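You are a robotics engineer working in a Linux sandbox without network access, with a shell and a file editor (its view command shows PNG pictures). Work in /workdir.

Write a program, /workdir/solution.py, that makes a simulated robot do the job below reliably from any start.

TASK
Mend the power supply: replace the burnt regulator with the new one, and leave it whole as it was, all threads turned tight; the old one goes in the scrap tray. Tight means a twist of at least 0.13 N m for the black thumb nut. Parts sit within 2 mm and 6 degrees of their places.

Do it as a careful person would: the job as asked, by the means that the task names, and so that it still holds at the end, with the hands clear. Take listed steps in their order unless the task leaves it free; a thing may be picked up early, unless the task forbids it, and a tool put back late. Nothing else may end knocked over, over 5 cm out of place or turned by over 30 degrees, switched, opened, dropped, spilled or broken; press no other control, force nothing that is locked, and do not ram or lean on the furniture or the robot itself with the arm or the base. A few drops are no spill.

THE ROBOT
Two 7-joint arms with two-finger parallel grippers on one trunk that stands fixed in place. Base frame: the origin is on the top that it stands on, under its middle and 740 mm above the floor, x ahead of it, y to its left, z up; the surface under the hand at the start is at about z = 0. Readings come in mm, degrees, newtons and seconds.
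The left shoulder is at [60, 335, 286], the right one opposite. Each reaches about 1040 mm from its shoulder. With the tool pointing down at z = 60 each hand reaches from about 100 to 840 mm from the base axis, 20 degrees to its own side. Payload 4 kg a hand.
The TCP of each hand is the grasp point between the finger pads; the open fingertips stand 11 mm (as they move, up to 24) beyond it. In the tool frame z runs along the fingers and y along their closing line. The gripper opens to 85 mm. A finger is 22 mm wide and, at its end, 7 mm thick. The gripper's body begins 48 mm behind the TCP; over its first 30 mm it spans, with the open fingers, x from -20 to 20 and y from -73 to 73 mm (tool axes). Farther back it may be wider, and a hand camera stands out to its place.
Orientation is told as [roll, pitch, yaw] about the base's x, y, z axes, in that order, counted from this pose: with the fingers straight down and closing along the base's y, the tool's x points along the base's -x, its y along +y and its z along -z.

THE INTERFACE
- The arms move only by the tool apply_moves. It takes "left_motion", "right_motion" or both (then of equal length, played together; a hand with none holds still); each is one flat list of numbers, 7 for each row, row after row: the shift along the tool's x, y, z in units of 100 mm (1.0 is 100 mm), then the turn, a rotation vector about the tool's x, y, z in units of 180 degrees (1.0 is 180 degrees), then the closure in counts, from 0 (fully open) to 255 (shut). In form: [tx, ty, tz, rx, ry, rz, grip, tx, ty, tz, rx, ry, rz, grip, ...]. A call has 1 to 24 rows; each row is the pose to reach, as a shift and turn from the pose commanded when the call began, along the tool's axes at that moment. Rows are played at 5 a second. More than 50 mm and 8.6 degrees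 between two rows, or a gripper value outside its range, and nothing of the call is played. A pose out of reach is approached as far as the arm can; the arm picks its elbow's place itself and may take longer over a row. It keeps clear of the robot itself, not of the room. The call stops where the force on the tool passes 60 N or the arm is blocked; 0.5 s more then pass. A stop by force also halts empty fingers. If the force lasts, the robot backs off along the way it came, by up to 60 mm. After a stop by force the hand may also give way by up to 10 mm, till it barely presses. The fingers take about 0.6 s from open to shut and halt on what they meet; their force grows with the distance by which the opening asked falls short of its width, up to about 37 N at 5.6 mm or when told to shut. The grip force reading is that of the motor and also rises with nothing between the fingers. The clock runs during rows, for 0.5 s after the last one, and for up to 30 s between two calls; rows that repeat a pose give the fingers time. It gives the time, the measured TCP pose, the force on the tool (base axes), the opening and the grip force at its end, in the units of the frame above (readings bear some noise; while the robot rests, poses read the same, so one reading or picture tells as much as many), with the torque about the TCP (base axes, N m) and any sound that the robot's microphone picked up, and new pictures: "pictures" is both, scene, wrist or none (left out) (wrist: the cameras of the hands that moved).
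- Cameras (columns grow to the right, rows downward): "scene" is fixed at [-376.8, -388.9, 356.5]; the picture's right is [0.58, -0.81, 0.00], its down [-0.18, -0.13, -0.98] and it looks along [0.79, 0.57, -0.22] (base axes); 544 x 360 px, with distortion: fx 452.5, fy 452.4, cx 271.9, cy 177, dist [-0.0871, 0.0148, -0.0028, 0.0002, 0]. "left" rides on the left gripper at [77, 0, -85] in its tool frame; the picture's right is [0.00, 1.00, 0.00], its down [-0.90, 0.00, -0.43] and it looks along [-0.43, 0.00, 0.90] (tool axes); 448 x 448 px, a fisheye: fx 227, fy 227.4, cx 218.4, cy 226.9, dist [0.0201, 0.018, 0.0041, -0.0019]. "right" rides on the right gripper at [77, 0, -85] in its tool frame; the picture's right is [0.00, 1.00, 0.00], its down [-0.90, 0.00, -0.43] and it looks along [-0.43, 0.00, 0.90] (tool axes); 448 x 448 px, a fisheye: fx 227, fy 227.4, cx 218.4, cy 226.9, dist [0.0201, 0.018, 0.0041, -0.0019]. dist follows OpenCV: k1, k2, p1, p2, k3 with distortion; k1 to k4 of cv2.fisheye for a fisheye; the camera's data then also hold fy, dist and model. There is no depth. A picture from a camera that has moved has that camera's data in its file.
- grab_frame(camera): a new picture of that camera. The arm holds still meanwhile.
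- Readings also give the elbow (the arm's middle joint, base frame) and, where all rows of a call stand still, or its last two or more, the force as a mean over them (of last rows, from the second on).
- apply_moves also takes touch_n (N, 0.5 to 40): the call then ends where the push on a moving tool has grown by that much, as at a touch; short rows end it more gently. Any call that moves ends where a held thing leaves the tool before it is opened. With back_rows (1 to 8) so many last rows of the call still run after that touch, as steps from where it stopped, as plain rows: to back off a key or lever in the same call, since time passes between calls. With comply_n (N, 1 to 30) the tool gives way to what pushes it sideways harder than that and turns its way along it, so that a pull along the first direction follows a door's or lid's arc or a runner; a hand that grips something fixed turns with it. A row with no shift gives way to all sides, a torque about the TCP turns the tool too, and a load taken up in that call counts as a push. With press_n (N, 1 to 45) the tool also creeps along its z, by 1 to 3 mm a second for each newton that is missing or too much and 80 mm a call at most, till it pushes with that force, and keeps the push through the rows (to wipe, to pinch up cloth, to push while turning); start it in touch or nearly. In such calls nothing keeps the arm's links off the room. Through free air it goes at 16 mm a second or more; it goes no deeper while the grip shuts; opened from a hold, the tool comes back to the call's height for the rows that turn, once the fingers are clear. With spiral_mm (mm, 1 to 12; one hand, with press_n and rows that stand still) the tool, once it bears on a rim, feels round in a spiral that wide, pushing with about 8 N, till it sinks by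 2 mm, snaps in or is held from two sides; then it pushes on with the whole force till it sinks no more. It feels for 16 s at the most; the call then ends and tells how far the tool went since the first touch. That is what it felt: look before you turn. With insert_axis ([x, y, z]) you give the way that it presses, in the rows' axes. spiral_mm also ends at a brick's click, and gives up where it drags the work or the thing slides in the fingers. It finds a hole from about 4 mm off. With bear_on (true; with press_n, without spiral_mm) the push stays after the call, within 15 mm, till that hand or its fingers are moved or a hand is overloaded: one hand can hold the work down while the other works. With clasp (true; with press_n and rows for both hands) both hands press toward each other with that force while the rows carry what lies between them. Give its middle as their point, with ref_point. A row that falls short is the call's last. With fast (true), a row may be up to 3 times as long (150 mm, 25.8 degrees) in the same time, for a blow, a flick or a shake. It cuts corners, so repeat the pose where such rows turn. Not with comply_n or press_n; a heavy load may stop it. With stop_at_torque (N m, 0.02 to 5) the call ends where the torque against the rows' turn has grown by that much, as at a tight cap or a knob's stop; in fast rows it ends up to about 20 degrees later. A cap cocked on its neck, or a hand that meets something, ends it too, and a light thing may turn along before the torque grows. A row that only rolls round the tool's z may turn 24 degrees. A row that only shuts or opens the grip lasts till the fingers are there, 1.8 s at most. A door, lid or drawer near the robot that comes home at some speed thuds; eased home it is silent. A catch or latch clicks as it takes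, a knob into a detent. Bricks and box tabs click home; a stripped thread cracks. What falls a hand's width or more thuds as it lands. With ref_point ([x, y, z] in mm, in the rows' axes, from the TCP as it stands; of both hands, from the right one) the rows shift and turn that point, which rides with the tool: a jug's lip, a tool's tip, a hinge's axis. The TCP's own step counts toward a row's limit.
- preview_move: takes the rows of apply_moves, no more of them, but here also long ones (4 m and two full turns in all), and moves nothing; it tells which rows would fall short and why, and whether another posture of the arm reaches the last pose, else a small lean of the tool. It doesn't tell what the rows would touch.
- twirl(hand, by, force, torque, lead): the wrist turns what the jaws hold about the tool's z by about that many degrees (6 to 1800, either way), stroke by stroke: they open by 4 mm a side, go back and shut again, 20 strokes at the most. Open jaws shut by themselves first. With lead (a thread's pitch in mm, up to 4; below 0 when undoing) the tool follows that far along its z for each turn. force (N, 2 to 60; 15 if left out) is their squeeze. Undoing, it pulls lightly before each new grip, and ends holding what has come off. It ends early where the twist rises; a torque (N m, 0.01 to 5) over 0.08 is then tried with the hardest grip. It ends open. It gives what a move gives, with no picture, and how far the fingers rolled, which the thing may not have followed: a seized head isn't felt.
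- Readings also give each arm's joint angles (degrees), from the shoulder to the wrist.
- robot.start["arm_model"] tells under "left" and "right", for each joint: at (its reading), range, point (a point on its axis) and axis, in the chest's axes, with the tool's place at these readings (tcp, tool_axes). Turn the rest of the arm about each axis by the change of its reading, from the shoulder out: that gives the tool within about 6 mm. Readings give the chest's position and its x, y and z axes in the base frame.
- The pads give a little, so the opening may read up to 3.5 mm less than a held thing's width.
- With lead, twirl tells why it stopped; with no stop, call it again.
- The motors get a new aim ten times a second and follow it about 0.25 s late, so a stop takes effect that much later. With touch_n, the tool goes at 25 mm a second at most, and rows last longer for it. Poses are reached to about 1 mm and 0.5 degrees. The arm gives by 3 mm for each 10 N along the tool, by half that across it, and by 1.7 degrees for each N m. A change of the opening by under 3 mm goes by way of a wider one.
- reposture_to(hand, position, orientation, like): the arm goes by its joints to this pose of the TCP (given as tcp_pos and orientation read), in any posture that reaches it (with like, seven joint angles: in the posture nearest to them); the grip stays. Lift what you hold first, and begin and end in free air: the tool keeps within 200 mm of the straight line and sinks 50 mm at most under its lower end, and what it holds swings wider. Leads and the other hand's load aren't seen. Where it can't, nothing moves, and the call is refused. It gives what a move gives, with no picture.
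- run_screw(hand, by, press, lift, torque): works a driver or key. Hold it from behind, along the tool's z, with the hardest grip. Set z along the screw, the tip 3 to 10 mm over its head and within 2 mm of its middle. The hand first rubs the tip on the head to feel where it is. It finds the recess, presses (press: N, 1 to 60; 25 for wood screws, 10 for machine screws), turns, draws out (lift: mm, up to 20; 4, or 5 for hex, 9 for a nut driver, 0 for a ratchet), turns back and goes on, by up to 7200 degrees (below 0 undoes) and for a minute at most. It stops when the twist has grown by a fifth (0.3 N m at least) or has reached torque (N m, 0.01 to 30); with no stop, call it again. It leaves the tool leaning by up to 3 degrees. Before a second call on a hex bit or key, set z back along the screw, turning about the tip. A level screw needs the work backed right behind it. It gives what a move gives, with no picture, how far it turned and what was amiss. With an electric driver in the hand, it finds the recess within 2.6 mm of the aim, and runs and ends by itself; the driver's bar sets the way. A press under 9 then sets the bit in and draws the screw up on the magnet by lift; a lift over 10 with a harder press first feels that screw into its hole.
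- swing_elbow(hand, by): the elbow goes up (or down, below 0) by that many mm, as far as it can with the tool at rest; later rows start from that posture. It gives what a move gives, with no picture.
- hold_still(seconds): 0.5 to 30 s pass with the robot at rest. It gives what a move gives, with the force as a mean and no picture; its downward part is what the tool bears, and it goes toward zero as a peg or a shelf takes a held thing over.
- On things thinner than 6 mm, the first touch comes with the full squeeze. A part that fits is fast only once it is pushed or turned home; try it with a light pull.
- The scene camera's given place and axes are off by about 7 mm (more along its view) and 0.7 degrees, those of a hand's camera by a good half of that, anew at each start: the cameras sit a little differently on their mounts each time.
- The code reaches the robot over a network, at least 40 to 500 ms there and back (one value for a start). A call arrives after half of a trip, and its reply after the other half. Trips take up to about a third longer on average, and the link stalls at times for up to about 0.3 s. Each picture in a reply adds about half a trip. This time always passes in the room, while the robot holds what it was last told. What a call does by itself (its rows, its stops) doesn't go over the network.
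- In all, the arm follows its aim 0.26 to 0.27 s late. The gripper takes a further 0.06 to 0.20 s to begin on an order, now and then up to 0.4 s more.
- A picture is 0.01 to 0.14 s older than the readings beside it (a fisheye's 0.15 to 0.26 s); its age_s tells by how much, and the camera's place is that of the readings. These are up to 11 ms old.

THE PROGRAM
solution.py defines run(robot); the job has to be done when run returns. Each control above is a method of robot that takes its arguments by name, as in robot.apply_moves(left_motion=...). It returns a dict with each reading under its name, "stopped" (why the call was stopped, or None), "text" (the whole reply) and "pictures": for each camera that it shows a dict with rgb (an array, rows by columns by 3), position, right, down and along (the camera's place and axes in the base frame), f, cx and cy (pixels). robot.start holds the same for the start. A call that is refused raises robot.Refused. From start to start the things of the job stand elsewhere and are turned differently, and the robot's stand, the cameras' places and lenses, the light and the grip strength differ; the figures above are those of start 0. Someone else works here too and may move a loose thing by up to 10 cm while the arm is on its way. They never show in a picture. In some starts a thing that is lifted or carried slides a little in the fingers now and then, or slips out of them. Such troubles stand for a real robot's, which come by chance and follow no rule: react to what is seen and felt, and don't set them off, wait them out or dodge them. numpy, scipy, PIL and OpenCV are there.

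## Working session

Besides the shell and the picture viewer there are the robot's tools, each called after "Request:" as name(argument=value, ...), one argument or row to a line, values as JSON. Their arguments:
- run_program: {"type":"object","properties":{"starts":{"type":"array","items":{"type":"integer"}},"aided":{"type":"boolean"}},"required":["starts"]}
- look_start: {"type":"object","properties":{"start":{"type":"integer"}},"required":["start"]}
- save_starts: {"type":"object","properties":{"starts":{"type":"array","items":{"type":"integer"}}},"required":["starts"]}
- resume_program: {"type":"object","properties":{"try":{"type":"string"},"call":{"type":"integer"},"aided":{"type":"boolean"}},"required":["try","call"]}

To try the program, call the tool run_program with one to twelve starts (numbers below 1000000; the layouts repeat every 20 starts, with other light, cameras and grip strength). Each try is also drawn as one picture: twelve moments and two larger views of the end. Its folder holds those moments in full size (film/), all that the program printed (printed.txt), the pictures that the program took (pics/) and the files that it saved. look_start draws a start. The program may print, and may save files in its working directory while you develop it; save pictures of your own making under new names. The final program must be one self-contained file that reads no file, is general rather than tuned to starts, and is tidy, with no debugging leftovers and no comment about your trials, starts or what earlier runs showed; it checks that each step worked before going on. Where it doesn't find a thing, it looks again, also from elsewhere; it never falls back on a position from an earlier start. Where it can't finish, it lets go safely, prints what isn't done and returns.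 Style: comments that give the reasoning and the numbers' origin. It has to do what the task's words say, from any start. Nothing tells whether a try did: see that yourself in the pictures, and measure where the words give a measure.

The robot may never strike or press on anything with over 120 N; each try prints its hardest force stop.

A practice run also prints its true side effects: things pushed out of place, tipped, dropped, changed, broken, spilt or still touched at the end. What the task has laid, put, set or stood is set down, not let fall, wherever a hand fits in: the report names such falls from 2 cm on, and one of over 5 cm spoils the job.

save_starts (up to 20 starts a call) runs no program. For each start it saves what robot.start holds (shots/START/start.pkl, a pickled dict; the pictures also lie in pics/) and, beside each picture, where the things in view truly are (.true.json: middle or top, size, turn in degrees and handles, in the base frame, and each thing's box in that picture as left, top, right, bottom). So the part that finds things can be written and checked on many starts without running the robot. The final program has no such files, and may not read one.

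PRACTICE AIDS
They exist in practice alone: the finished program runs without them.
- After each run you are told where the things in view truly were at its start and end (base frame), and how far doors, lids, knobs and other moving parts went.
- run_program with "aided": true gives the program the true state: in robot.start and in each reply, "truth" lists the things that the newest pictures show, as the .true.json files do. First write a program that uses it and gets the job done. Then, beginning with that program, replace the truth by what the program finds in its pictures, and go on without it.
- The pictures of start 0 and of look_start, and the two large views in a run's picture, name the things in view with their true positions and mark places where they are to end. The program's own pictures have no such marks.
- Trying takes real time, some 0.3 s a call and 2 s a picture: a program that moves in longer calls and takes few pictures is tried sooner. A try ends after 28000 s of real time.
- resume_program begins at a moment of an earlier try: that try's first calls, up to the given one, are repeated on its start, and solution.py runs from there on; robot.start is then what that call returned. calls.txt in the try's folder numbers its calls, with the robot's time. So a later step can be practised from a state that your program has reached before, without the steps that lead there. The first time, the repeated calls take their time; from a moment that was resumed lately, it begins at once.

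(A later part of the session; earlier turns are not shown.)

```bash
cd /workdir/dev; sed -n 330,611p p4_job.py; cat z_debug.py; cat x_drop2.py; cat build.sh
```

```text
        self.blocked.pop()

    def take_hold(self, part, held):
        self.arm.part, self.arm.held = part, held
        part.pose, part.seated, part.lost = None, False, False
        self.case.rebuild()

    def pick(self, part, goals=()):
        grip = self.choose_grip(part, goals)
        arm = self.arm
        if not arm.calibrated:
            self.calibrate(self.case if part.seated or part.lost else part)
        self.reach_round(part, grip)
        arm.align(self.pose_of(part) @ grip.pose, tolerance=0.6 if part.seated or isinstance(part, Nut) else 1.2)
        arm.close(gently=True)
        miss = untwist(inv(self.pose_of(part) @ grip.pose) @ arm.tool)
        self.take_hold(part, inv(grip.pose @ twist(miss * [1, 0, 1, 0, 1, 0])))  # the pads centre and square it

    def bring(self, part, goals):
        """Carry a part to above the handiest of its goal poses, and return that one. What one arm
        or one grip cannot do alone goes by way of a spot on the bench."""
        if self.arm.part is not part:
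            self.pick(part, goals)
        arm = self.arm
        arm.rise()
        route = arm.grip.plain and self.handiest([(arm.grip, [goal @ inv(arm.held)]) for goal in goals])
        if not route:
            self.set_aside(goals[0] if arm.grip.plain else None)
            raise Upset(f"the {part.name} needs another grip")
        arm.travel(arm.watching(route[1][0]))
        return route[1][0] @ arm.held

    def release(self, T):
        """Let go of the held part, which stands at T, and draw the hand straight up."""
        arm = self.arm
        part, arm.part = arm.part, None
        part.pose = T
        arm.open()
        arm.rise()

    def set_down(self, goal):
        arm, part = self.arm, self.arm.part
        arm.descend(raised(goal, 12) @ inv(arm.held))
        if not arm.feel(raised(goal, -10) @ inv(arm.held)):
            raise Upset(f"nothing bears the {part.name}")
        if not arm.grip.plain:
            part.lost = True
            self.release(arm.tool @ arm.held)
            raise Upset(f"the {part.name} needs another look")
        self.release(upright(arm.tool @ arm.held, goal[2, 3]))
        self.sight(part)

    def set_aside(self, goal=None):
        arm = self.arm
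        arm.rise()
        spot = self.free_spot(goal)
        for _ in range(3):  # the picture from above the spot may show that it is no longer free
            arm.travel(spot @ inv(arm.held))
            self.measure(self.look())
            if self.bench.room(self.things())(apply(spot, arm.part.body())).min() >= 9:
                return self.set_down(spot)
            spot = self.free_spot(goal)
        raise Upset("the spots on the bench were taken")

    # ---- the nuts ----

    def longest_stroke(self, nut):
        """Half of the longest turn that the wrist can make over a nut's stud."""
        place = (self.case.seat_of(nut) @ nut.plain_grips()[0].pose)[:3, 3]
        for arm in self.free_arms():
            self.use(arm)
            for half in (130, 100, 70, 45):
                if arm.reaches(arm.facing(place, -half), arm.facing(place, half)):
                    return half
        raise Failed(f"the wrist cannot turn the {nut.name}")

    def nut_grip(self, nut, turn, risen):
        """The tool's pose, in the frame of a nut's seat, when the nut has risen so far on its stud."""
        seat = self.case.seat_of(nut)
        return inv(seat) @ self.arm.facing((seat @ pose((0, 0, risen)) @ nut.plain_grips()[0].pose)[:3, 3], turn)

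    def on_thread(self):
        """Pull at the gripped nut. The arm gives 3 mm for 10 N and scatters by 1 mm, so a thread
        that holds shows within 6 mm. Otherwise the nut is free, and has been lifted by that much."""
        return any(self.arm.pull(rise) > 2.5 for rise in (2, 2, 2))

    def unscrew(self, nut):
        half = self.longest_stroke(nut)
        arm = self.arm
        if not arm.calibrated:
            self.calibrate(self.case)
        lead = PITCH * 2 * half / 360
        self.reach_round(nut, Grip(self.nut_grip(nut, -half, nut.risen), nut.holds[0].width))
        for _ in range(int(2 * THREAD / lead)):
            arm.align(self.case.seat_of(nut) @ self.nut_grip(nut, -half, nut.risen), tolerance=1.0)
            arm.close()
            if not arm.roll(2 * half, rise=lead):
                arm.open()
                raise Upset("the hand was stopped")
            nut.risen = min(nut.risen + lead, THREAD)
            level = arm.aim[2, 3]
            if not self.on_thread():
                return self.take_hold(nut, inv(nut.plain_grips()[0].pose))
            arm.open()
            arm.roll(-2 * half, rise=level - arm.aim[2, 3])
        raise Failed(f"the {nut.name} does not come off")

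    def start_thread(self, nut):
        """Set a nut on its stud and turn it until the thread holds it; only then may the fingers open."""
        if self.arm.part is not nut:
            self.bring(nut, [self.case.seat_of(nut) @ pose(yaw=yaw) for yaw in range(0, 360, 45)])
        arm, half = self.arm, self.longest_stroke(nut)
        turned = upright(self.case.seat_of(nut) @ self.nut_grip(nut, half, 0) @ arm.held)
        self.aim_over_seat(nut, yaw_of(turned) - yaw_of(self.case.pose))
        if not arm.feel(raised(arm.aim, -nut.lead - 6)):
            raise Upset("the nut did not meet its stud")
        if nut.tries:
            arm.press(feel_round=True)
        nut.tries += 1
        arm.roll(-2 * half, press_n=5, stop_at_torque=TIGHT)
        if not self.on_thread():
            if nut.tries % 3 == 0:  # it may be upside down, or sit crooked in the fingers
                self.set_aside()
                nut.lost = True
            raise Upset("the thread did not catch")
        nut.seated, nut.risen, arm.part = True, THREAD - PITCH * 2 * half / 360, None
        self.case.rebuild()
        arm.open()
        return half

    def fasten(self, nut):
        if nut.seated:
            half = self.longest_stroke(nut)
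            self.reach_round(nut, Grip(self.nut_grip(nut, half, nut.risen), nut.holds[0].width))
        else:
            half = self.start_thread(nut)
        arm, lead = self.arm, PITCH * 2 * half / 360
        for _ in range(int(2 * THREAD / lead)):
            self.regrip(nut, half)
            seated = not arm.roll(-2 * half, rise=-min(lead, nut.risen), stop_at_torque=0.1)
            nut.risen = max(nut.risen - lead, 0)
            arm.open()
            if seated:
                # The last twist goes slowly, so that the late stop does not overstrain the thread.
                self.regrip(nut, 30)
                tight = not arm.roll(-70, step=3, stop_at_torque=TIGHT)
                arm.roll(-20, step=3)  # the reading chatters; this is safe, as the pads slip at 0.3 N m
                arm.open()
                if tight:
                    return self.check_nut(nut)
        raise Failed(f"the {nut.name} does not get tight")

    def regrip(self, nut, turn):
        arm = self.arm
        goal = self.case.seat_of(nut) @ self.nut_grip(nut, turn, nut.risen)
        arm.roll(turn - arm.turn_at(arm.aim), rise=goal[2, 3] - arm.aim[2, 3])
        arm.align(goal, tolerance=1.0)
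        arm.close()

    def check_nut(self, nut):
        """A nut that binds before it is down on the cover is cross-threaded."""
        self.arm.rise()
        view = self.sight(self.case)
        del view.hiders[self.case]
        seat = self.case.seat_of(nut)
        found = max((fit([view], nut, raised(seat, dz), (0.3, 0.3, 5, 0, 0, 0)) for dz in (0, 2, 4)), key=lambda found: found.score)
        if found.pose[2, 3] - seat[2, 3] > 2.5:
            raise Failed(f"the {nut.name} binds before it is down")

    # ---- the steps ----

    def survey(self):
        def seen_at_start(thing):
            return any(self.spot(self.view(arm, self.robot.start["pictures"][arm.side]), thing) for arm in self.arms)

        def effort(arm):
            """Most of the work is at the case, so that counts most."""
            return sum((3 if thing is self.case else 1) * arm.strain(thing.pose[:2, 3]) for thing in self.things())

        if self.arm is None:
            if seen_at_start(self.case):
                seen_at_start(self.new)
                seen_at_start(self.tray)
            self.use(min(self.arms, key=effort))
        if self.case.pose is None:
            self.find(self.case)
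        self.use(min(self.arms, key=effort))
        views = self.calibrate(self.case)
        self.case.find_front(views)
        for thing in (self.new, self.tray):
            if not any(self.spot(view, thing) for view in views):
                self.find(thing)

    def recover(self):
        """Find what has fallen, and if it lies askew, take it to a free spot and turn it toward upright."""
        for part in self.parts:
            if part.lost:
                self.locate(part)
            if part.lost:
                self.pick(part)
                self.set_aside()

    def take_off(self, part):
        if part.seated and isinstance(part, Nut):
            self.unscrew(part)
        elif part.seated:
            self.pick(part)
        if self.arm.part:
            self.set_aside()

    def scrap(self):
        part, tray = self.burnt, self.tray
        if not tray.contains(part):
            goal = self.bring(part, [tray.pose @ pose((0, 0, tray.floor), yaw) for yaw in range(0, 360, 45)])
            self.measure(self.sight(tray))
            self.set_down(pose((*tray.pose[:2, 3], tray.floor), yaw_of(goal)))

    def aim_over_seat(self, part, yaw=0.0):
        """Bring the held part to just above its guides, measuring it and the case in the same pictures."""
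        arm = self.arm

        def over_seat(clearance):
            return self.case.seat_of(part) @ pose((0, 0, part.lead + clearance), yaw) @ inv(arm.held)

        arm.travel(arm.watching(over_seat(0)))
        self.measure(self.sight(self.case))
        arm.align(arm.above(over_seat(0)), tolerance=1.5)
        arm.descend(over_seat(9))
        view = self.look()
        if not part.stand_off:
            self.track(view, self.case)
        self.measure(view)
        arm.align(over_seat(3))

    def install(self, part):
        if part.seated:
            return
        self.bring(part, [self.case.seat_of(part)])
        arm = self.arm
        self.aim_over_seat(part)
        arm.feel(raised(arm.aim, -part.lead - 7))
        for pushes in range(4):  # a plain push, then a spiral for each of the cover's two sets of guides
            self.measure(self.look(), SLID)
            if (arm.tool @ arm.held)[2, 3] < part.seat[2] + min(part.lead / 2, 4):
                break
            if pushes == 3:
                raise Upset(f"the {part.name} does not go home")
            arm.press(feel_round=pushes > 0)
        part.lost = True  # until it has been seen to sit
        self.release(arm.tool @ arm.held)
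        if not self.sits([self.look()], part):
            raise Upset(f"the {part.name} does not sit right")

    def let_go(self):
        """Leave the bench safe: set down what is held, and lift the hand clear."""
        arm = self.arm
        if arm.part:
            try:
                self.set_aside()
            except (Upset, Failed, self.robot.Refused):
                if arm.part:
                    arm.feel(raised(arm.aim, -(arm.tool @ arm.held)[2, 3] - 5), step=4)
                    self.release(arm.tool @ arm.held)
        if arm.opening == 0:
            arm.open()
        arm.rise(280)


def run(robot):
    job = Job(robot)
    to_do = list(job.steps())
    try:
        while to_do:
            job.attempt(*to_do[0][1:])
            del to_do[0]
        print("Done: the new regulator is in, the supply is closed, and the burnt one is in the scrap tray.")
    except (Failed, robot.Refused) as trouble:
        print(f"Stopped: {trouble}. Not done: {'; '.join(name for name, *_ in to_do)}.")
    try:
        job.let_go()
    except (Upset, robot.Refused) as trouble:
        print(f"The hand is not clear: {trouble}.")


# ======================= development only =======================
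import builtins, pickle, time, os, traceback
_log=open('log.txt','w'); _elb=open('elbow.txt','w'); _S=dict(n=0,t=0,truth=[],pic=None,t0=time.time(),base=0)
def log(*a): builtins.print(f"[{_S['n']} {_S['t']:.0f}]",*a,file=_log); _log.flush()
def print(*a): builtins.print(f"[{_S['n']}]",*a); log('PRINT',*a)
def P(T): return None if T is None else ' '.join(f'{v:.1f}' for v in np.r_[T[:3,3],yaw_of(T),tilt_of(T)])
class Spy:
    def __init__(s,r): s._r=r; s.start=r.start; s.Refused=r.Refused
    def __getattr__(s,name):
        f=getattr(s._r,name)
        def g(**k):
            _S['n']+=1
            if name=='apply_moves' and _S.get('inject'):
                r=_S['inject'](s,k)
                if r: return r
            try: r=f(**k)
            except s.Refused as e: log('REFUSED',name,e); raise
            _S['t']=r.get('t',_S['t'])
            if name=='grab_frame': _S['truth']=r.get('truth',[])
            if name=='preview_move' and 'every row' not in r['text']: log('  preview',r['text'][:170])
            if name in("apply_moves","reposture_to"):
                sd=k.get('hand') or ('left' if 'left_motion' in k else 'right'); builtins.print(_S['n'],name[0],sd[0],*r[sd+'_tcp_pos'],*r[sd+'_orientation'],*r[sd+'_elbow'],*r[sd+'_joint angles'],file=_elb); _elb.flush()
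            if name=="reposture_to": log("  REPOSTURE",r[sd+'_elbow'],r[sd+'_joint angles'],r['stopped'])
            if name=='apply_moves':
                side='left' if 'left_motion' in k else 'right'; o={a:b for a,b in k.items() if not a.endswith('motion')}
                extra=[l for l in r['text'].split('\n') if not l.startswith(('left','right','chest','t:','stopped'))]
                if r['stopped'] or extra or 'spiral_mm' in o or 'stop_at_torque' in o:
                    log('  move',o,r[side+'_tcp_pos'],r[side+'_orientation'],'F',r[side+'_ft_force'],'T',r[side+'_torque'],'gap',r[side+'_finger_gap'],(r['stopped'] or '')[:75],*extra)
            return r
        return g
_NAMES={'power supply':'power supply case','new regulator':'regulator','cover':'supply cover','fan':'cooling fan','first nut':'black thumb nut','second nut':'black thumb nut'}
def tru(thing,T):
    c=[t for t in _S['truth'] if t['name']==_NAMES.get(thing.name,thing.name) and 'centre' in t]
    if not c or T is None: return ''
    t=min(c,key=lambda t:np.hypot(*(T[:2,3]-t['centre'][:2]))); xy=np.array(t['centre'][:2])
    if thing.name=='power supply': xy=xy+6*np.array([-np.sin(np.radians(t['yaw'])),np.cos(np.radians(t['yaw']))])
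    return f"TRUE {xy.round(1)} z{t['foot_top_z'][0]} y{t['yaw']} t{t['tilt']}"
def _wrap(cls,name,after):
    f=getattr(cls,name)
    def g(s,*a,**k):
        r=f(s,*a,**k); after(s,r,*a,**k); return r
    setattr(cls,name,g)
_bf=best_fit; _fit=fit
def fit(*a,**k):
    r=_fit(*a,**k); _S['raw']=r; return r
def best_fit(*a,**k):
    r=_bf(*a,**k); _S['fit']=r; return r
_wrap(Job,'track',lambda s,r,v,t: t.pose is not None and not t.lost and log(' track',t.name,r,f"{_S['fit'].score:.2f}" if 'fit' in _S else '',P(t.pose),tru(t,t.pose)))
_sp=Job.spot
def _spot(s,v,t):
    before=t.pose; r=_sp(s,v,t)
    if not r or before is None or apart(before,t.pose)>8: log(' spot',t.name,r,P(t.pose),tru(t,t.pose))
    return r
Job.spot=_spot
_wrap(Job,'measure',lambda s,r,v,*a: log(' measure',s.arm.part.name,f"{_S['fit'].score:.2f}",'held',s.arm.held[:3,3].round(1),P(s.arm.tool@s.arm.held),tru(s.arm.part,s.arm.tool@s.arm.held)))
_wrap(Job,'calibrate',lambda s,r,t: log(' calibrated',s.arm.side,s.arm.mount.round(2),P(t.pose),[round(fit([v],t,t.pose,reaches=(2,)).score,2) for v in r]))
_wrap(Job,'free_spot',lambda s,r,g: log(' free_spot',P(r)))
_wrap(Job,'take_hold',lambda s,r,p,g: log(' hold',p.name,s.arm.side,P(s.arm.tool),'turn',round(s.arm.turn_at(s.arm.tool)),'held',s.arm.held[:3,3].round(1),'gap',s.arm.gap,'F',s.arm.reading('ft_force')))
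_wrap(Job,'longest_stroke',lambda s,r,n: log(' stroke',r))
_wrap(Job,'check_nut',lambda s,r,n: log(' check_nut'))
_wrap(Arm,'pull',lambda s,r,d: log('  pull',round(r,1),s.reading('tcp_pos'),s.reading('ft_force')))
_wrap(Arm,'park',lambda s,r: log(' parked',s.side))
def _tr(part):
    return ' | '.join(f"{t['centre']} t{t['tilt']} y{t['yaw']}" for t in _S['truth'] if t['name']==_NAMES.get(part.name,part.name) and 'centre' in t)
def _mid(p,T): return apply(T,(0,0,p.size[2]/2)).round(1)
_wrap(Hunt,'result',lambda s,r: log(' hunt',s.part.name,len(s.views),r and f"{r.score:.2f} n{r.count} {_mid(s.part,r.pose)} t{tilt_of(r.pose):.0f}",'TRUE',_tr(s.part)))
_wrap(Job,'note',lambda s,r,v,p,T: log(' note',p.name,'askew' if p.lost else 'standing',P(p.pose)))
def _G(g,T):
    t=T@g.pose; return f"w{g.width} plain {g.plain} rest {tilt_of(g.rest):.0f} tool {P(t)} z-of-x {t[2,0]:.2f} z-of-y {t[2,1]:.2f}"
_wrap(Job,'choose_grip',lambda s,r,p,g: log(' grip',p.name,s.arm.side,_G(r,s.pose_of(p))))
_wrap(Job,'sits',lambda s,r,v,p,**k: log(' sits',p.name,r,P(s.case.pose),f"{_S['raw'].score:.2f}",untwist(inv(s.case.seat_of(p))@_S['raw'].pose).round(1),tru(p,s.case.seat_of(p))))
_lk=Job.look
def _look(s):
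    v=_lk(s); a=s.arm
    with open('looks.pkl','ab') as f: pickle.dump(dict(n=_S['n'],side=a.side,tool=a.tool,gap=a.gap,mount=a.mount.copy(),mat=a.mat,part=a.part and a.part.name,held=a.held,calibrated=a.calibrated,
        things={t.name:(t.pose,getattr(t,'seated',None),t.lost) for t in (s.case,s.tray,*s.parts)},truth=_S['truth']),f)
    return v
Job.look=_look
def _dump(job,name):
    r=job.robot; job.robot=None
    for a in job.arms: a.robot=None; rep=a.reply; a.reply={k:v for k,v in rep.items() if k!='pictures'}
    def flat(o): return {k:v for k,v in o.__dict__.items() if k not in('shape','parts','part')}
    d=dict(n=_S['n'],arms=[{**flat(a),'grip':a.grip and tuple(a.grip)} for a in job.arms],part=[job.parts.index(a.part) if a.part else None for a in job.arms],arm=job.arms.index(job.arm) if job.arm else None,
           things=[flat(t) for t in (job.case,job.tray,*job.parts)],bare=np.packbits(job.bench.bare))
    pickle.dump(d,open(name,'wb')); job.robot=r
    for a in job.arms: a.robot=r
def _load(job,name):
    d=pickle.load(open(name,'rb')); _S['n']=d['n']
    for a,x,p in zip(job.arms,d['arms'],d['part']):
        a.__dict__.update(x); a.grip=a.grip and Grip(*a.grip); a.robot=job.robot; a.part=None if p is None else job.parts[p]
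    job.arm=job.arms[d['arm']]
    for t,x in zip((job.case,job.tray,*job.parts),d['things']): t.__dict__.update(x)
    job.case.rebuild(); job.bench.bare=np.unpackbits(d['bare'])[:job.bench.bare.size].reshape(job.bench.bare.shape).astype(bool)
_steps=Job.steps
def steps(s):
    all_=list(_steps(s))
    _S['job']=s
    if RESUME: _load(s,RESUME[0])
    out=[]
    for i,(name,f,a) in enumerate(all_):
        if (RESUME and i<RESUME[1]) or i>LAST: continue
        def g(*a,i=i,name=name,f=f):
            log(f'STEP {i}',name,f'real {time.time()-_S["t0"]:.0f}'); _dump(s,f'state_{_S["n"]}_{i}.pkl'); return (HOOK.get(i) or f)(*((s,) if HOOK.get(i) else ()),*a)
        out.append((name,g,a))
    return out
Job.steps=steps
def plan_drop(mode,value):
    """let go when the load passes a height over its seat / a distance from its seat / after a time"""
    def inject(spy,k):
        job=_S['job']; a=job.arm; key=a.side+'_motion'
        if not a.part or key not in k or 'press_n' in k or a.opening: return
        rows=np.reshape(k[key],(-1,7)); Ts=[a.aim@a.held]+[a.aim@twist(r[:6]*ROW_UNITS)@a.held for r in rows]; seat=job.case.seat_of(a.part)
        q=[(T[2,3] if apart(T,seat)<6 else np.nan) if mode=='height' else apart(T,seat) for T in Ts]
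        if mode=='rows':
            q=_S.get('rows',0)+np.arange(len(rows)+1); _S['rows']=q[-1]
        hit=[i for i in range(len(rows)) if (q[i]-value)*(q[i+1]-value)<0]
        if not hit: return
        i=hit[0]; rows=rows[:i+3].copy(); rows[max(i-1,0)+1 if i else 0:,6]=round((85-a.grip.width-12)*3); _S['inject']=None
        spy._r.apply_moves(**{key:[float(x) for x in rows.ravel()]}); _S['n']+=1
        r=spy._r.apply_moves(**{key:[0,0,0,0,0,0,255]}); _S['t']=r['t']; log('DROPPED',a.part.name,mode,round(value),P(Ts[i+1]))
        return {**r,'stopped':'the held thing left the tool'}
    _S['inject']=inject; _S['rows']=0
RESUME=None; LAST=99; HOOK={}
_run=run
def run(robot):
    try: _run(Spy(robot))
    except Exception: log(traceback.format_exc()); raise
    log('END real',round(time.time()-_S['t0']))
def _rng(job): return _S.setdefault('rng',np.random.default_rng(int(abs(job.robot.start['right_tcp_pos'][0]*1000+job.robot.start['left_tcp_pos'][1]*77))+SEED))
def dropper(i):
    def f(job,part=None):
        rng=_rng(job)
        if 'plan' not in _S: _S['plan']=list(rng.choice(DROPS,COUNT,replace=False)); log('PLAN',_S['plan'])
        if i in _S['plan']:
            _S['plan'].remove(i); plan_drop('rows',int(rng.uniform(*ROWS[i>6]))+0.5)
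        name,g,a=list(_steps(job))[i]
        r=g(*a); _S['inject']=None; return r
    return f
SEED=0; DROPS=[1,2,3,4,5,6]; COUNT=2; ROWS=[(4,20),(3,36)]
HOOK={i:dropper(i) for i in range(1,13)}
#!/bin/bash
# build.sh [final | extra python lines]
cd /workdir/dev
if [ "$1" = final ]; then cat p[0-4]_*.py > ../solution.py; else cat p[0-4]_*.py z_debug.py > ../solution.py; echo "$1" >> ../solution.py; fi
python3 -m py_compile ../solution.py && (python3 -m pyflakes ../solution.py 2>/dev/null | head); wc -l ../solution.py
```

```bash
cd /workdir/dev; cat p2_things.py
```

```text
# --------------------------------------------------------------------------
# The things of the job. Sizes were measured by fitting edges to close pictures from several
# sides. A thing's origin is under its middle; all parts sit in the case with its x along theirs.
# --------------------------------------------------------------------------


RING = np.array([pose(yaw=yaw)[:2, 0] for yaw in range(0, 360, 10)])


class Thing:
    """size: half length, half width, height. patch: a prism of one tint by which it is picked out,
    as (tint, half length, half width, lower z, upper z). It looks alike when turned by symmetry."""

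    symmetry = 180
    sure = 0.62  # true fits score 0.7 and more, chance ones seldom over 0.55
    lost = False  # it has fallen or lies askew; pose is where it was last known to be

    def __init__(self):
        self.pose = None
        self.shape = Shape()
        self.outline(self.shape)

    def recognise(self, view, T):
        """The pose of a fitted look-alike if it is this thing, turned as near as may be to its last."""
        turn = 0 if self.pose is None else wrap(yaw_of(self.pose) - yaw_of(T))
        return T @ pose(yaw=self.symmetry * round(turn / self.symmetry))


PLAY = 14  # the fingers open this much wider than a part

# Two faces that the fingers can close on: the turn of their line from the part's y, their distance,
# their half length and z range, and whether the part can stand on edge with that line level.
Hold = namedtuple("Hold", "yaw width half low high stands", defaults=[True])

# The tool's pose in a part's frame and the width between the fingers. A plain grip suits the case.
# rest is how the part can be set down with it: upright, on edge, or still upside down.
Grip = namedtuple("Grip", "pose width plain rest", defaults=[True, np.eye(4)])

# The hand can lean so far with its camera down and up before it touches the bench: a quarter turn.
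LEANS = (-30, 60)


def hand_points(grip):
    """The hand's underside (tool frame), with the fingers anywhere between open and on the part."""
    near, far, tip = grip.width / 2 + 1.5, min(grip.width + PLAY, 85) / 2 + 8, tip_reach(grip.width)
    slabs = [(-11, 11, near, far, tip), (-11, 11, near, far, tip - 15), (-14, 14, far, far + 22, -15),
             (-20, 20, 0, 73, -48), (60, 100, 0, 25, -70)]  # fingers, their links, the body, the camera
    if not grip.plain:
        slabs += [(-48, 48, 0, 48, z) for z in range(-110, -340, -45)]  # the wrist
    return np.array([(x, side * y, z) for x0, x1, y0, y1, z in slabs
                     for x in np.linspace(x0, x1, 5) for y in np.linspace(y0, y1, 3) for side in (-1, 1)])


class Part(Thing):
    """seat: its place in the case. lead: how far above the seat it meets its guides. tips: the
    height of the fingertips in a plain grip. badge: the radius and tint of a ring that only its top shows."""

    play_in_hand = (6, 0.5, 6, 0, 0, 0.3)  # the pads hold its y, and one picture tells a small tilt poorly
    seated = False
    stand_off = 0  # held, it hides what lies below it from the camera unless the hand stands so far back
    tint, badge = "solid", None

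    def body(self):
        """Points all through the box that it fills."""
        return np.mgrid[-1:1:9j, -1:1:5j, 0:1:3j].reshape(3, -1).T * self.size

    def middle(self):
        return apply(self.pose, (0, 0, self.size[2] / 2))

    def turns(self):
        return range(0, 360, 180 if self.symmetry >= 90 else 15)

    def plain_grips(self):
        """Only the first hold, from straight above, leaves the hand room in the case."""
        yaw, width = self.holds[0][:2]
        return [Grip(tool_pose((0, 0, self.tips + tip_reach(width)), yaw + turn), width) for turn in self.turns()]

    def other_grips(self, quarters):
        """Grips that get it away from a neighbour or right it. It can be set down with them so many
        quarter turns from upright. For each side that the hand can come from, the firmest are first."""
        for hold, turn, lean in product(self.holds, self.turns(), (0, 30, *LEANS)):
            middle = pose((0, 0, (hold.low + hold.high) / 2), hold.yaw + turn)
            rest = middle @ pitched(-90 * quarters) @ inv(middle)
            rest = raised(rest, -apply(rest, self.body())[:, 2].min())
            way = pitched(90 * quarters + lean)
            # A big face is taken 12 mm within the side or corner that is nearest to the hand.
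            aim = np.clip(2 * way[:3, 2], -1, 1) * np.maximum([hold.half - 12, 0, (hold.high - hold.low) / 2 - 12], 0)
            tools = [middle @ pose(aim) @ way @ tool_pose((aside, 0, tip_reach(hold.width) - depth), 0)
                     for depth in (8, 5, 2, -1, -4) for aside in (0, -7, 7)]
            if hold.stands or quarters % 2 == 0:
                grips = [Grip(tool, hold.width, False, rest) for tool in tools]
                yield (grip for grip in grips if not self.shape.holds(apply(grip.pose, hand_points(grip))))

    def right_way(self, views, T):
        """T, or T turned over if the badge says so: the outline alone fits either way up."""
        if not self.badge:
            return T
        radius, tint = self.badge
        votes = 0
        for view in views:
            eye = apply(inv(T), view.camera()[:3, 3])
            up = eye[2] / np.linalg.norm(eye)
            ring = apply(T, np.c_[radius * RING, np.full(len(RING), self.size[2] * (up > 0))])
            votes += up * (view.sees(ring) * (view.has_tint(ring, tint) - 0.5)).sum()
        return T if votes >= 0 else self.turned_over(T)

    def turned_over(self, T):
        return T @ pose((0, 0, self.size[2])) @ pitched(180)

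    def look_alikes(self, T):
        return [T]


class Nut(Part):
    size, patch, symmetry = (11.5, 11.5, 12), ("solid", 10, 10, 4, 11), 1
    lead, tips, holds, tint = 7, 2.5, [Hold(0, 22, 0, 4, 12)], "dark"
    play_in_hand = SLID  # it is too small for its size to tell its distance
    risen, tries = 0.0, 0  # how far it is up its stud, and how often it has been set on it

    def __init__(self, name, x):
        super().__init__()
        self.name, self.seat = name, (x, 0, 103)

    def outline(self, shape):
        shape.circle(0, 0, 11.3, 11, TOP, skyline=True)
        shape.circle(0, 0, 3.8, 11, BOTTOM, skyline=True)
        shape.flank(11, 3.8, 12)
        shape.flank(6, 0, 3.8)  # the collar that it stands on
        shape.circle(0, 0, 12, 2.2, shade=-1)
        shape.circle(0, 0, 0, 2.2, (DOWN, DOWN), shade=1)
        shape.block(7.5, 7.5, 1, 11)

    def look_alikes(self, T):
        """It is spun so that its y is level. Turned over, only its rim is a little lower."""
        T = T @ pose(yaw=np.degrees(np.arctan2(T[2, 1], T[2, 0])))
        return [T, self.turned_over(T)]


class Cover(Part):
    name, size, patch = "cover", (66, 38, 72), ("dark", 66, 38, 3, 54)
    seat, lead, tips, tint = (0, 0, 48), 12, 57.5, "dark"
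    holds = [Hold(90, 12, 22, 57, 72), Hold(0, 76, 66, 0, 55)]  # its handle, its long walls
    play_in_hand = (0.5, 6, 6, 5, 0, 0.3)  # it can swing, which moves its foot far
    stand_off = 70

    def outline(self, shape):
        shape.rectangle(65.9, 37.9, 55, TOP, step=4)
        shape.rectangle(65.9, 37.9, 0, BOTTOM, step=4)
        shape.rectangle(64.2, 36.2, 0, (DOWN, DOWN), shade=1, step=6)  # the inner edge of its rim
        shape.uprights(65.9, 37.9, 0, 55, step=6)
        shape.rectangle(6.1, 23.7, 69, TOP, shade=-1, skyline=True, margin=4)  # the handle
        for side in (-1, 1):
            for x in side * np.array([12, 18, 24, 30]):  # the air slots
                shape.line((x + 1.46, -20, 55), (x + 1.46, 20, 55), shade=-1, step=9)
                shape.line((x - 1.46, 20, 55), (x - 1.46, -20, 55), shade=-1, step=9)
        shape.block(65, 37, 0.5, 54.5)
        shape.block(5, 22, 55, 70)


class Fan(Part):
    name, size, patch, symmetry = "fan", (25, 25, 15), ("solid", 25, 25, 1, 14), 90
    seat, lead, tips, badge = (0, 0, 83), 7, 3, (6.5, "green")
    holds = [Hold(0, 50, 25, 0, 15), Hold(90, 50, 25, 0, 15)]

    def outline(self, shape):
        shape.rectangle(24.9, 24.9, 15, TOP, margin=5)
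        shape.rectangle(24.9, 24.9, 0, BOTTOM, margin=5)
        shape.uprights(24.2, 24.2, 0, 15)
        for z, face, shade in ((15, UP, 1), (0, DOWN, -1)):
            shape.circle(0, 0, z, 9.6, (face, face), shade)  # the hub
            for x, y in ((-20, -20), (-20, 20), (20, -20), (20, 20)):
                shape.circle(x, y, z, 1.8, (face, face), -shade)
        shape.block(24, 24, 0.5, 14.5)


class Sink(Part):
    name, size, patch = "heat sink", (39, 25, 28), ("solid", 39, 25, 0, 5)
    seat, lead, tips = (0, 0, 62), 13, 3
    holds = [Hold(0, 50, 25, 0, 20, stands=False), Hold(90, 50, 25, 8, 20), Hold(90, 78, 25, 0, 5)]

    def outline(self, shape):
        for side in (-1, 1):
            shape.line((39 * side, -25, 5.3), (39 * side, 25, 5.3), (UP, (side, 0, 0)), margin=4, step=2)
            shape.circle(32 * side, 0, 5.3, 2.7, SIDE, shade=-1)
            shape.circle(32 * side, 0, 0, 2.7, (DOWN, DOWN), shade=1)
            shape.line((-22, 25 * side, 20), (22, 25 * side, 20), (UP, (0, side, 0)), skyline=True, step=4)
            for end in (-1, 1):
                shape.line((27 * end, 25 * side, 5.3), (36 * end, 25 * side, 5.3), (UP, (0, side, 0)), margin=0)
        shape.rectangle(39, 25, 0, BOTTOM, skyline=True, step=4)
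        shape.uprights(25, 25, 6, 20)
        for x in range(-24, 25, 4):  # the fins' tops
            shape.line((x + 1, -12, 20.3), (x + 1, 12, 20.3), shade=1, margin=0, step=24)
            shape.line((x - 1, 12, 20.3), (x - 1, -12, 20.3), shade=1, margin=0, step=24)
        shape.block(38.5, 24.5, 0.5, 4.5)
        shape.block(24.5, 24.5, 4, 20)


class Regulator(Part):
    size, patch = (20, 18, 14), ("pale", 20, 18, 14, 14)
    seat, lead, tips, badge = (0, 0, 48), 6, 6.8, (15, "pale")  # the tips clear the socket's 5.6 mm rim
    holds = [Hold(0, 36, 20, 0, 14), Hold(90, 40, 18, 0, 14)]

    def __init__(self, burnt):
        super().__init__()
        self.name, self.burnt = "burnt regulator" if burnt else "new regulator", burnt

    def outline(self, shape):
        shape.rectangle(19.9, 17.9, 13.7, TOP, skyline=True, margin=3, step=2)
        shape.rectangle(19.9, 17.9, 12, SIDE, shade=1, margin=3, step=2)  # where the lid meets the black body
        shape.rectangle(20, 17.5, 0, BOTTOM, margin=4, step=4)
        shape.uprights(19.6, 17.4, 0, 12)
        shape.block(19.5, 17, 0.5, 13.5)

    def recognise(self, view, T):
        """The burnt one has a brown stain. The new one's bold line of print lies on its +y side."""
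        x, y = np.meshgrid(np.arange(-13.0, 14), np.arange(-13.0, 14))
        rgb = view.colours(view.project(apply(T, np.dstack([x, y, 0 * x + 14])))) + 6
        brown = np.log(rgb[..., 0] / rgb[..., 2])
        if (np.percentile(brown, 90) - np.percentile(brown, 10) > 0.3) != self.burnt:
            return None
        if self.burnt:
            return super().recognise(view, T)
        grey = rgb.mean(2)
        ink = 1 - grey / ndimage.grey_closing(grey, size=(11, 11))
        return T if ink[np.abs(y - 5) < 4].mean() > ink[np.abs(y + 5) < 4].mean() else T @ pose(yaw=180)


class Tray(Thing):
    name, size, patch = "scrap tray", (60, 50, 26), ("red", 59, 49, 3, 25)
    floor = 4
    sure = 0.4  # its rim is faint, but its tint is unmistakable

    def outline(self, shape):
        shape.rectangle(59.6, 49.2, 25, TOP, margin=12, step=4)
        shape.block(58, 48, 0, self.floor - 0.5)
        for side in (-1, 1):
            shape.block(1, 48, 0, 23, x=57 * side)
            shape.block(58, 1, 0, 23, y=47 * side)

    def contains(self, part):
        return part.pose is not None and np.all(np.abs(apply(inv(self.pose), part.middle())) < (50, 40, 26))


class Case(Thing):
    """The case with the parts that are seated in it; their poses follow its own."""

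    name, size = "power supply", (86, 68, 120)

    def __init__(self, parts):
        self.parts, self.pose = parts, None
        self.rebuild()

    def rebuild(self):
        self.shape = shape = Shape()
        shape.block(84, 54, 0, 46.5)
        shape.block(35, 6, 15, 32, x=37, y=-62)  # the knob and the terminals
        shape.block(22, 20, 46, 52)  # the socket
        shape.rectangle(85.9, 55.9, 45.3, TOP, skyline=True, margin=10, step=5)
        for side in (-1, 1):
            rail = (62.6 * side, -33 * side, 61), (62.6 * side, 33 * side, 61)
            shape.line(*rail, (UP, (side, 0, 0)), shade=-1, skyline=True)
            shape.line((56 * side, 33.8 * side, 48.7), (-56 * side, 33.8 * side, 48.7), shade=-1, step=4)  # the board
            shape.circle(52 * side, 0, 110, 1.7, TOP, shade=1, skyline=True)  # a stud's tip
            shape.block(1.5, 1.5, 48, 108, x=52 * side)
            shape.block(1.5, 1.5, 48, 73, x=32 * side)  # a post for the heat sink
            shape.block(1.2, 35, 46, 59, x=61.3 * side)
            for y in (-22, 22):  # the capacitors' bright tops
                shape.circle(49.5 * side, y, 67.2, 5, shade=1)
                shape.block(4.5, 4.5, 48, 66, x=49.5 * side, y=y)
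        inside = [part for part in self.parts if part.seated]
        for part in inside:
            shape.join(part.shape, part.seat)
        closed = any(isinstance(part, Cover) for part in inside)
        self.patch = ("dark", 66, 38, 51, 102) if closed else ("solid", 86, 56, 3, 45)

    def seat_of(self, part):
        return self.pose @ pose(part.seat)

    def find_front(self, views):
        """Turn the pose so that the knob and the two terminals stick out at -y, as they do."""
        def controls_seen(T):
            hits = 0
            for x, tint in ((14, "dark"), (48, "red"), (66, "dark")):
                points = apply(T, [(x + dx, y, 24) for dx in (-2, 0, 2) for y in (-60, -62, -64)])
                hits += sum((view.has_tint(points, tint) & view.sees(points, self, [(self.shape, T)])).sum() for view in views)
            return hits

        self.pose = max((self.pose, self.pose @ pose(yaw=180)), key=controls_seen)


# --------------------------------------------------------------------------
# The bench: finding things on it, and room for the hand and for parts
# --------------------------------------------------------------------------

CELL = 3.0
CORNER = np.array([-120.0, -640.0])  # the mapped part of the bench spans what the arms can work on
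CELLS = np.stack(np.meshgrid(np.arange(CORNER[0], 640, CELL), np.arange(CORNER[1], 640, CELL), indexing="ij"), -1)


def cells_at(z):
    return np.dstack([CELLS, np.full(CELLS.shape[:2], float(z))])


def cell_of(points):
    """The index of the cell under each point."""
    return tuple(np.clip(np.round((points[..., i] - CORNER[i]) / CELL).astype(int), 0, CELLS.shape[i] - 1) for i in (0, 1))


def heights(things):
    """How high the things stand over each cell. Their blocks are a little smaller than they are."""
    height = np.zeros(CELLS.shape[:2])
    for thing in things:
        local = apply(inv(thing.pose), cells_at(0))[..., :2]
        for low, high in thing.shape.blocks:
            inside = np.all((local > low[:2] - 2) & (local < high[:2] + 2), -1)
            height = np.maximum(height, inside * (thing.pose[2, 3] + high[2] + 0.5))
    return height


def search(view, thing, count=4):
    """The likeliest upright poses of a thing: where a patch of its size and tint has a border of another.

    A prism's footprint is what shows its tint both at its lower and at its upper level.
    """
    tint, half_x, half_y, *levels = thing.patch
    shown = np.minimum(*[view.sees(points, but=thing) * (2.0 * view.has_tint(points, tint) - 1)
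                         for points in map(cells_at, levels)])
    span = int((np.hypot(half_x, half_y) + 9) / CELL)
    x, y = CELL * np.mgrid[-span:span + 1, -span:span + 1]
    yaws = np.arange(0, thing.symmetry, 7.5)
    scores = []
    for yaw in np.radians(yaws):
        out = np.maximum(np.abs(x * np.cos(yaw) + y * np.sin(yaw)) - half_x, np.abs(y * np.cos(yaw) - x * np.sin(yaw)) - half_y)
        inside, border = out < -1, (out > 2) & (out < 9)
        scores.append(cv2.filter2D(shown, -1, (inside / inside.sum() - border / border.sum()) / 2))
    score, best_yaw = np.max(scores, 0), yaws[np.argmax(scores, 0)]
    poses = []
    while len(poses) < count and score.max() > 0.5:
        cell = np.unravel_index(score.argmax(), score.shape)
        poses.append(pose((*CELLS[cell], 0), best_yaw[cell]))
        score[np.linalg.norm(CELLS - CELLS[cell], axis=-1) < half_x + half_y] = 0
    return poses


def on_mat(view, thing, T):
    """Whether a fair share of the thing's surroundings is mat, unlike those of the leaflet's drawings."""
    ring = apply(upright(T), np.c_[(np.hypot(*thing.size[:2]) + 10) * RING, np.zeros(len(RING))])
    return view.has_tint(ring, "mat").mean() > 0.25


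class Bench:
    """Where the mat was bare when last seen. What is neither bare nor a known thing counts as tall."""

    def __init__(self):
        self.bare = np.zeros(CELLS.shape[:2], bool)

    def update(self, view):
        points, eye = cells_at(0), view.camera()[:3, 3]
        steep = np.linalg.norm(CELLS - eye[:2], axis=-1) < 1.5 * eye[2]  # flatter rays land too vaguely
        seen = view.sees(points) & steep
        self.bare[seen] = view.has_tint(points, "mat")[seen]

    def footprints(self, things):
        """The height of each thing's box, and what else is not bare, beyond their blur and shadows."""
        height, unknown = np.zeros(self.bare.shape), ~self.bare
        for thing in things:
            out = (np.abs(apply(inv(upright(thing.pose)), cells_at(0))[..., :2]) - thing.size[:2]).max(-1)
            height = np.maximum(height, thing.size[2] * (out < 0))
            unknown &= out > 15 + 0.3 * thing.size[2]
        return height, ndimage.binary_opening(unknown, iterations=2, border_value=1)

    def room(self, things):
        """A function that tells how far points are, on the level, from anything that reaches up to them."""
        height, unknown = self.footprints(things)
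        levels = np.array([0, 32, 80, 125])  # above the bench, the low parts, the cover and the case
        distance = np.stack([CELL * ndimage.distance_transform_edt(~unknown & (height <= level)) for level in levels])
        return lambda points: distance[(np.maximum(np.searchsorted(levels, points[..., 2]) - 1, 0), *cell_of(points))]


class Hunt:
    """The search for a fallen part, which may lie any way up, on the mat or on another thing.

    Many poses are drawn where the pictures show the part's tint. Each is laid on what is under it and
    climbs toward the pictures' edges, first blurred and then sharp, while the worse ones are dropped.
    The poses are kept as rotations and middles.
    """

    # For each stage: the blur in mm, the poses kept, their steps, and how much they have to differ.
    STAGES = [(5, 3000, 15, 0.5), (3.5, 1000, 25, 0.7), (2.2, 300, 40, 1), (1.2, 100, 40, 1.5)]

    def __init__(self, views, part, things, bench):
        self.views, self.part, self.random = views, part, np.random.default_rng(0)
        self.middle, self.radius = np.array([0, 0, part.size[2] / 2]), np.hypot(*part.size[:2])
        self.table = np.float32(self.random.permutation(part.shape.table)[:120] - np.r_[self.middle, np.zeros(11)])
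        self.distances = [view.edge_distances(things) for view in views]
        self.height = heights(things)
        # The part's edges cannot be in a thing, and something within 12 mm of them has to bear it.
        self.floor, self.support = ndimage.minimum_filter(self.height, 2), ndimage.maximum_filter(self.height, 9)
        # It lies on a known thing or beside some bare mat, not among the bench's other clutter.
        bare = np.any([view.sees(cells_at(0)) & view.has_tint(cells_at(0), "mat") for view in views], 0)
        aside = CELL * ndimage.distance_transform_edt(bench.footprints(things)[1] & ~bare)
        self.cells = CELLS[aside < part.size[1] + 10]

    def settle(self, turns, middles):
        points = self.table[:, :3] @ np.float32(turns).transpose(0, 2, 1)
        under = cell_of(points + np.float32(middles[:, None]))
        low, high = ((height[under] - points[..., 2]).max(1) for height in (self.floor, self.support))
        return np.c_[middles[:, :2], np.clip(middles[:, 2], low - 1, high + 1)]

    def draw(self, count):
        """Most of the poses are near where the part fell, and with one of its six sides down."""
        places = np.c_[np.repeat(self.cells, 8, 0), np.zeros(8 * len(self.cells))]
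        places[:, 2] = self.random.uniform(self.floor[cell_of(places)], self.support[cell_of(places)] + self.radius)
        seen = np.array([view.sees(places) for view in self.views])
        shown = (seen & [view.has_tint(places, self.part.tint) for view in self.views]).sum(0)
        likely = (shown >= np.maximum(0.7 * seen.sum(0), 2)) + 1e-9
        likely /= 50 ** 2 + ((places[:, :2] - self.part.pose[:2, 3]) ** 2).sum(1)
        middles = self.random.choice(places, count, p=likely / likely.sum()) + self.random.uniform(-1.5, 1.5, (count, 3))
        middles[::2, 2] = 0  # these settle as low as they can
        sides = np.array([(0, 0, 0)] * 4 + [(180, 0, 0)] * 2 + [(90, 0, 0), (-90, 0, 0), (0, 90, 0), (0, -90, 0)])
        turns = Rotation.identity(count)
        for turn in (self.random.choice(sides, count), self.random.uniform(0, 360, (count, 1)) * UP,
                     self.random.normal(size=(count, 3)) * self.random.choice([2, 10, 30], (count, 1))):
            turns = Rotation.from_rotvec(turn, degrees=True) * turns
        return turns.as_matrix(), middles

    def merit(self, turns, middles, gains):
        total = np.zeros(len(middles))
        for view, gain in zip(self.views, gains):
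            to_camera = inv(view.camera())
            R, origin = np.float32(to_camera[:3, :3] @ turns), np.float32(apply(to_camera, middles))
            shown, _ = facing(self.table, -np.einsum("nji,nj->ni", R, origin))
            which, point = np.nonzero(shown)
            at, along = ((R @ self.table[:, i:i + 3].T)[which, :, point] for i in (0, 3))
            px, ahead = view.pixels(at + origin[which]), view.pixels(at + origin[which] + along)
            way = np.round(np.arctan2(*((ahead - px) * (1, -1)).T) * 8 / np.pi).astype(int) % 8
            column, row = np.clip(np.round(px).astype(int), 0, np.array(gain.shape[:0:-1]) - 1).T
            merit = np.bincount(which, gain[way, row, column], len(middles)) - 8 * ~view.has_tint(middles, self.part.tint)
            total += merit * view.sees(middles + self.middle)
        return total

    def candidates(self, count=24):
        def rated(turns, middles):
            batches = [slice(first, first + 1000) for first in range(0, len(turns), 1000)]
            middles = np.vstack([self.settle(turns[some], middles[some]) for some in batches])
            return turns, middles, np.concatenate([self.merit(turns[some], middles[some], gains) for some in batches])

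        def best(keep, grain):
            order = np.argsort(-merits)
            kinds = np.round(np.c_[8 * middles / self.radius, 4 * turns[:, :, 2]][order] / grain)
            kept = order[np.sort(np.unique(kinds, axis=0, return_index=True)[1])[:keep]]
            return turns[kept], middles[kept], merits[kept]

        turns, middles = self.draw(100000)
        for blur, keep, steps, grain in self.STAGES:
            blur, gains = max(blur * min(self.radius / 35, 1), 1.2), []
            for view, distance in zip(self.views, self.distances):
                width = blur * view.focal[0] / (view.camera()[2, 3] - 30)
                near = np.exp(-0.5 * (distance / width) ** 2)
                # An edge counts for less in clutter, and a point with none counts against the pose.
                gains.append(near - 0.8 * ndimage.gaussian_filter(near, (0, 8 + 2 * width, 8 + 2 * width)) - 0.15)
            turns, middles, merits = rated(turns, middles)
            turns, middles, merits = best(keep, grain)
            for _ in range(steps):
                step = blur * self.random.normal(size=(len(turns), 6)) * self.random.uniform(0.2, 1, (len(turns), 1))
                tried = rated(Rotation.from_rotvec(step[:, 3:] / self.radius).as_matrix() @ turns, middles + step[:, :3])
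                better = tried[2] > merits
                turns[better], middles[better], merits[better] = (values[better] for values in tried)
        for turn, middle, _ in zip(*best(count, 3)):
            yield np.vstack([np.c_[turn, middle - turn @ self.middle], (0, 0, 0, 1)])

    def laid_flat(self, T):
        """A fit near T with one of the part's six sides flat on what is under its middle."""
        up = np.trunc(T[2, :3] / np.abs(T[2, :3]).max())
        flat, middle = np.eye(4), apply(T, self.middle)
        flat[:3, :3] = Rotation.align_vectors([UP], [T[:3, :3] @ up])[0].as_matrix() @ T[:3, :3]
        flat[:3, 3] = middle - flat[:3, :3] @ self.middle
        levels = self.height[cell_of(middle[:2] + self.radius / 3 * RING)]
        flat = raised(flat, min(levels - apply(flat, self.part.body())[:, 2].min(), key=abs))
        return fit(self.views, self.part, flat, np.r_[3 * (1 - np.abs(up)), 10 * np.abs(up)])

    def result(self):
        """The best of the candidates after a fine fit, if it still lies on something, or else None.
        A small part's tilt is hard to see, so it is taken to lie flat if that fits nearly as well."""
        def lies(found):
            middle = apply(found.pose, [self.middle])
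            return abs(self.settle(found.pose[None, :3, :3], middle) - middle).max() < 2

        starts = (self.part.right_way(self.views, T) for T in self.candidates())
        fits = filter(lies, (fit(self.views, self.part, T, FREE, reaches=(3, 2.5)) for T in starts))
        best = max(fits, key=lambda found: (found.score - 0.45) * found.count, default=None)  # 0.45 is chance
        if best is None:
            return None
        alike = self.part.look_alikes(best.pose)
        flat = max(map(self.laid_flat, alike), key=lambda found: found.closeness)
        return flat if flat.score > best.score - 0.1 else best._replace(pose=alike[0])
```

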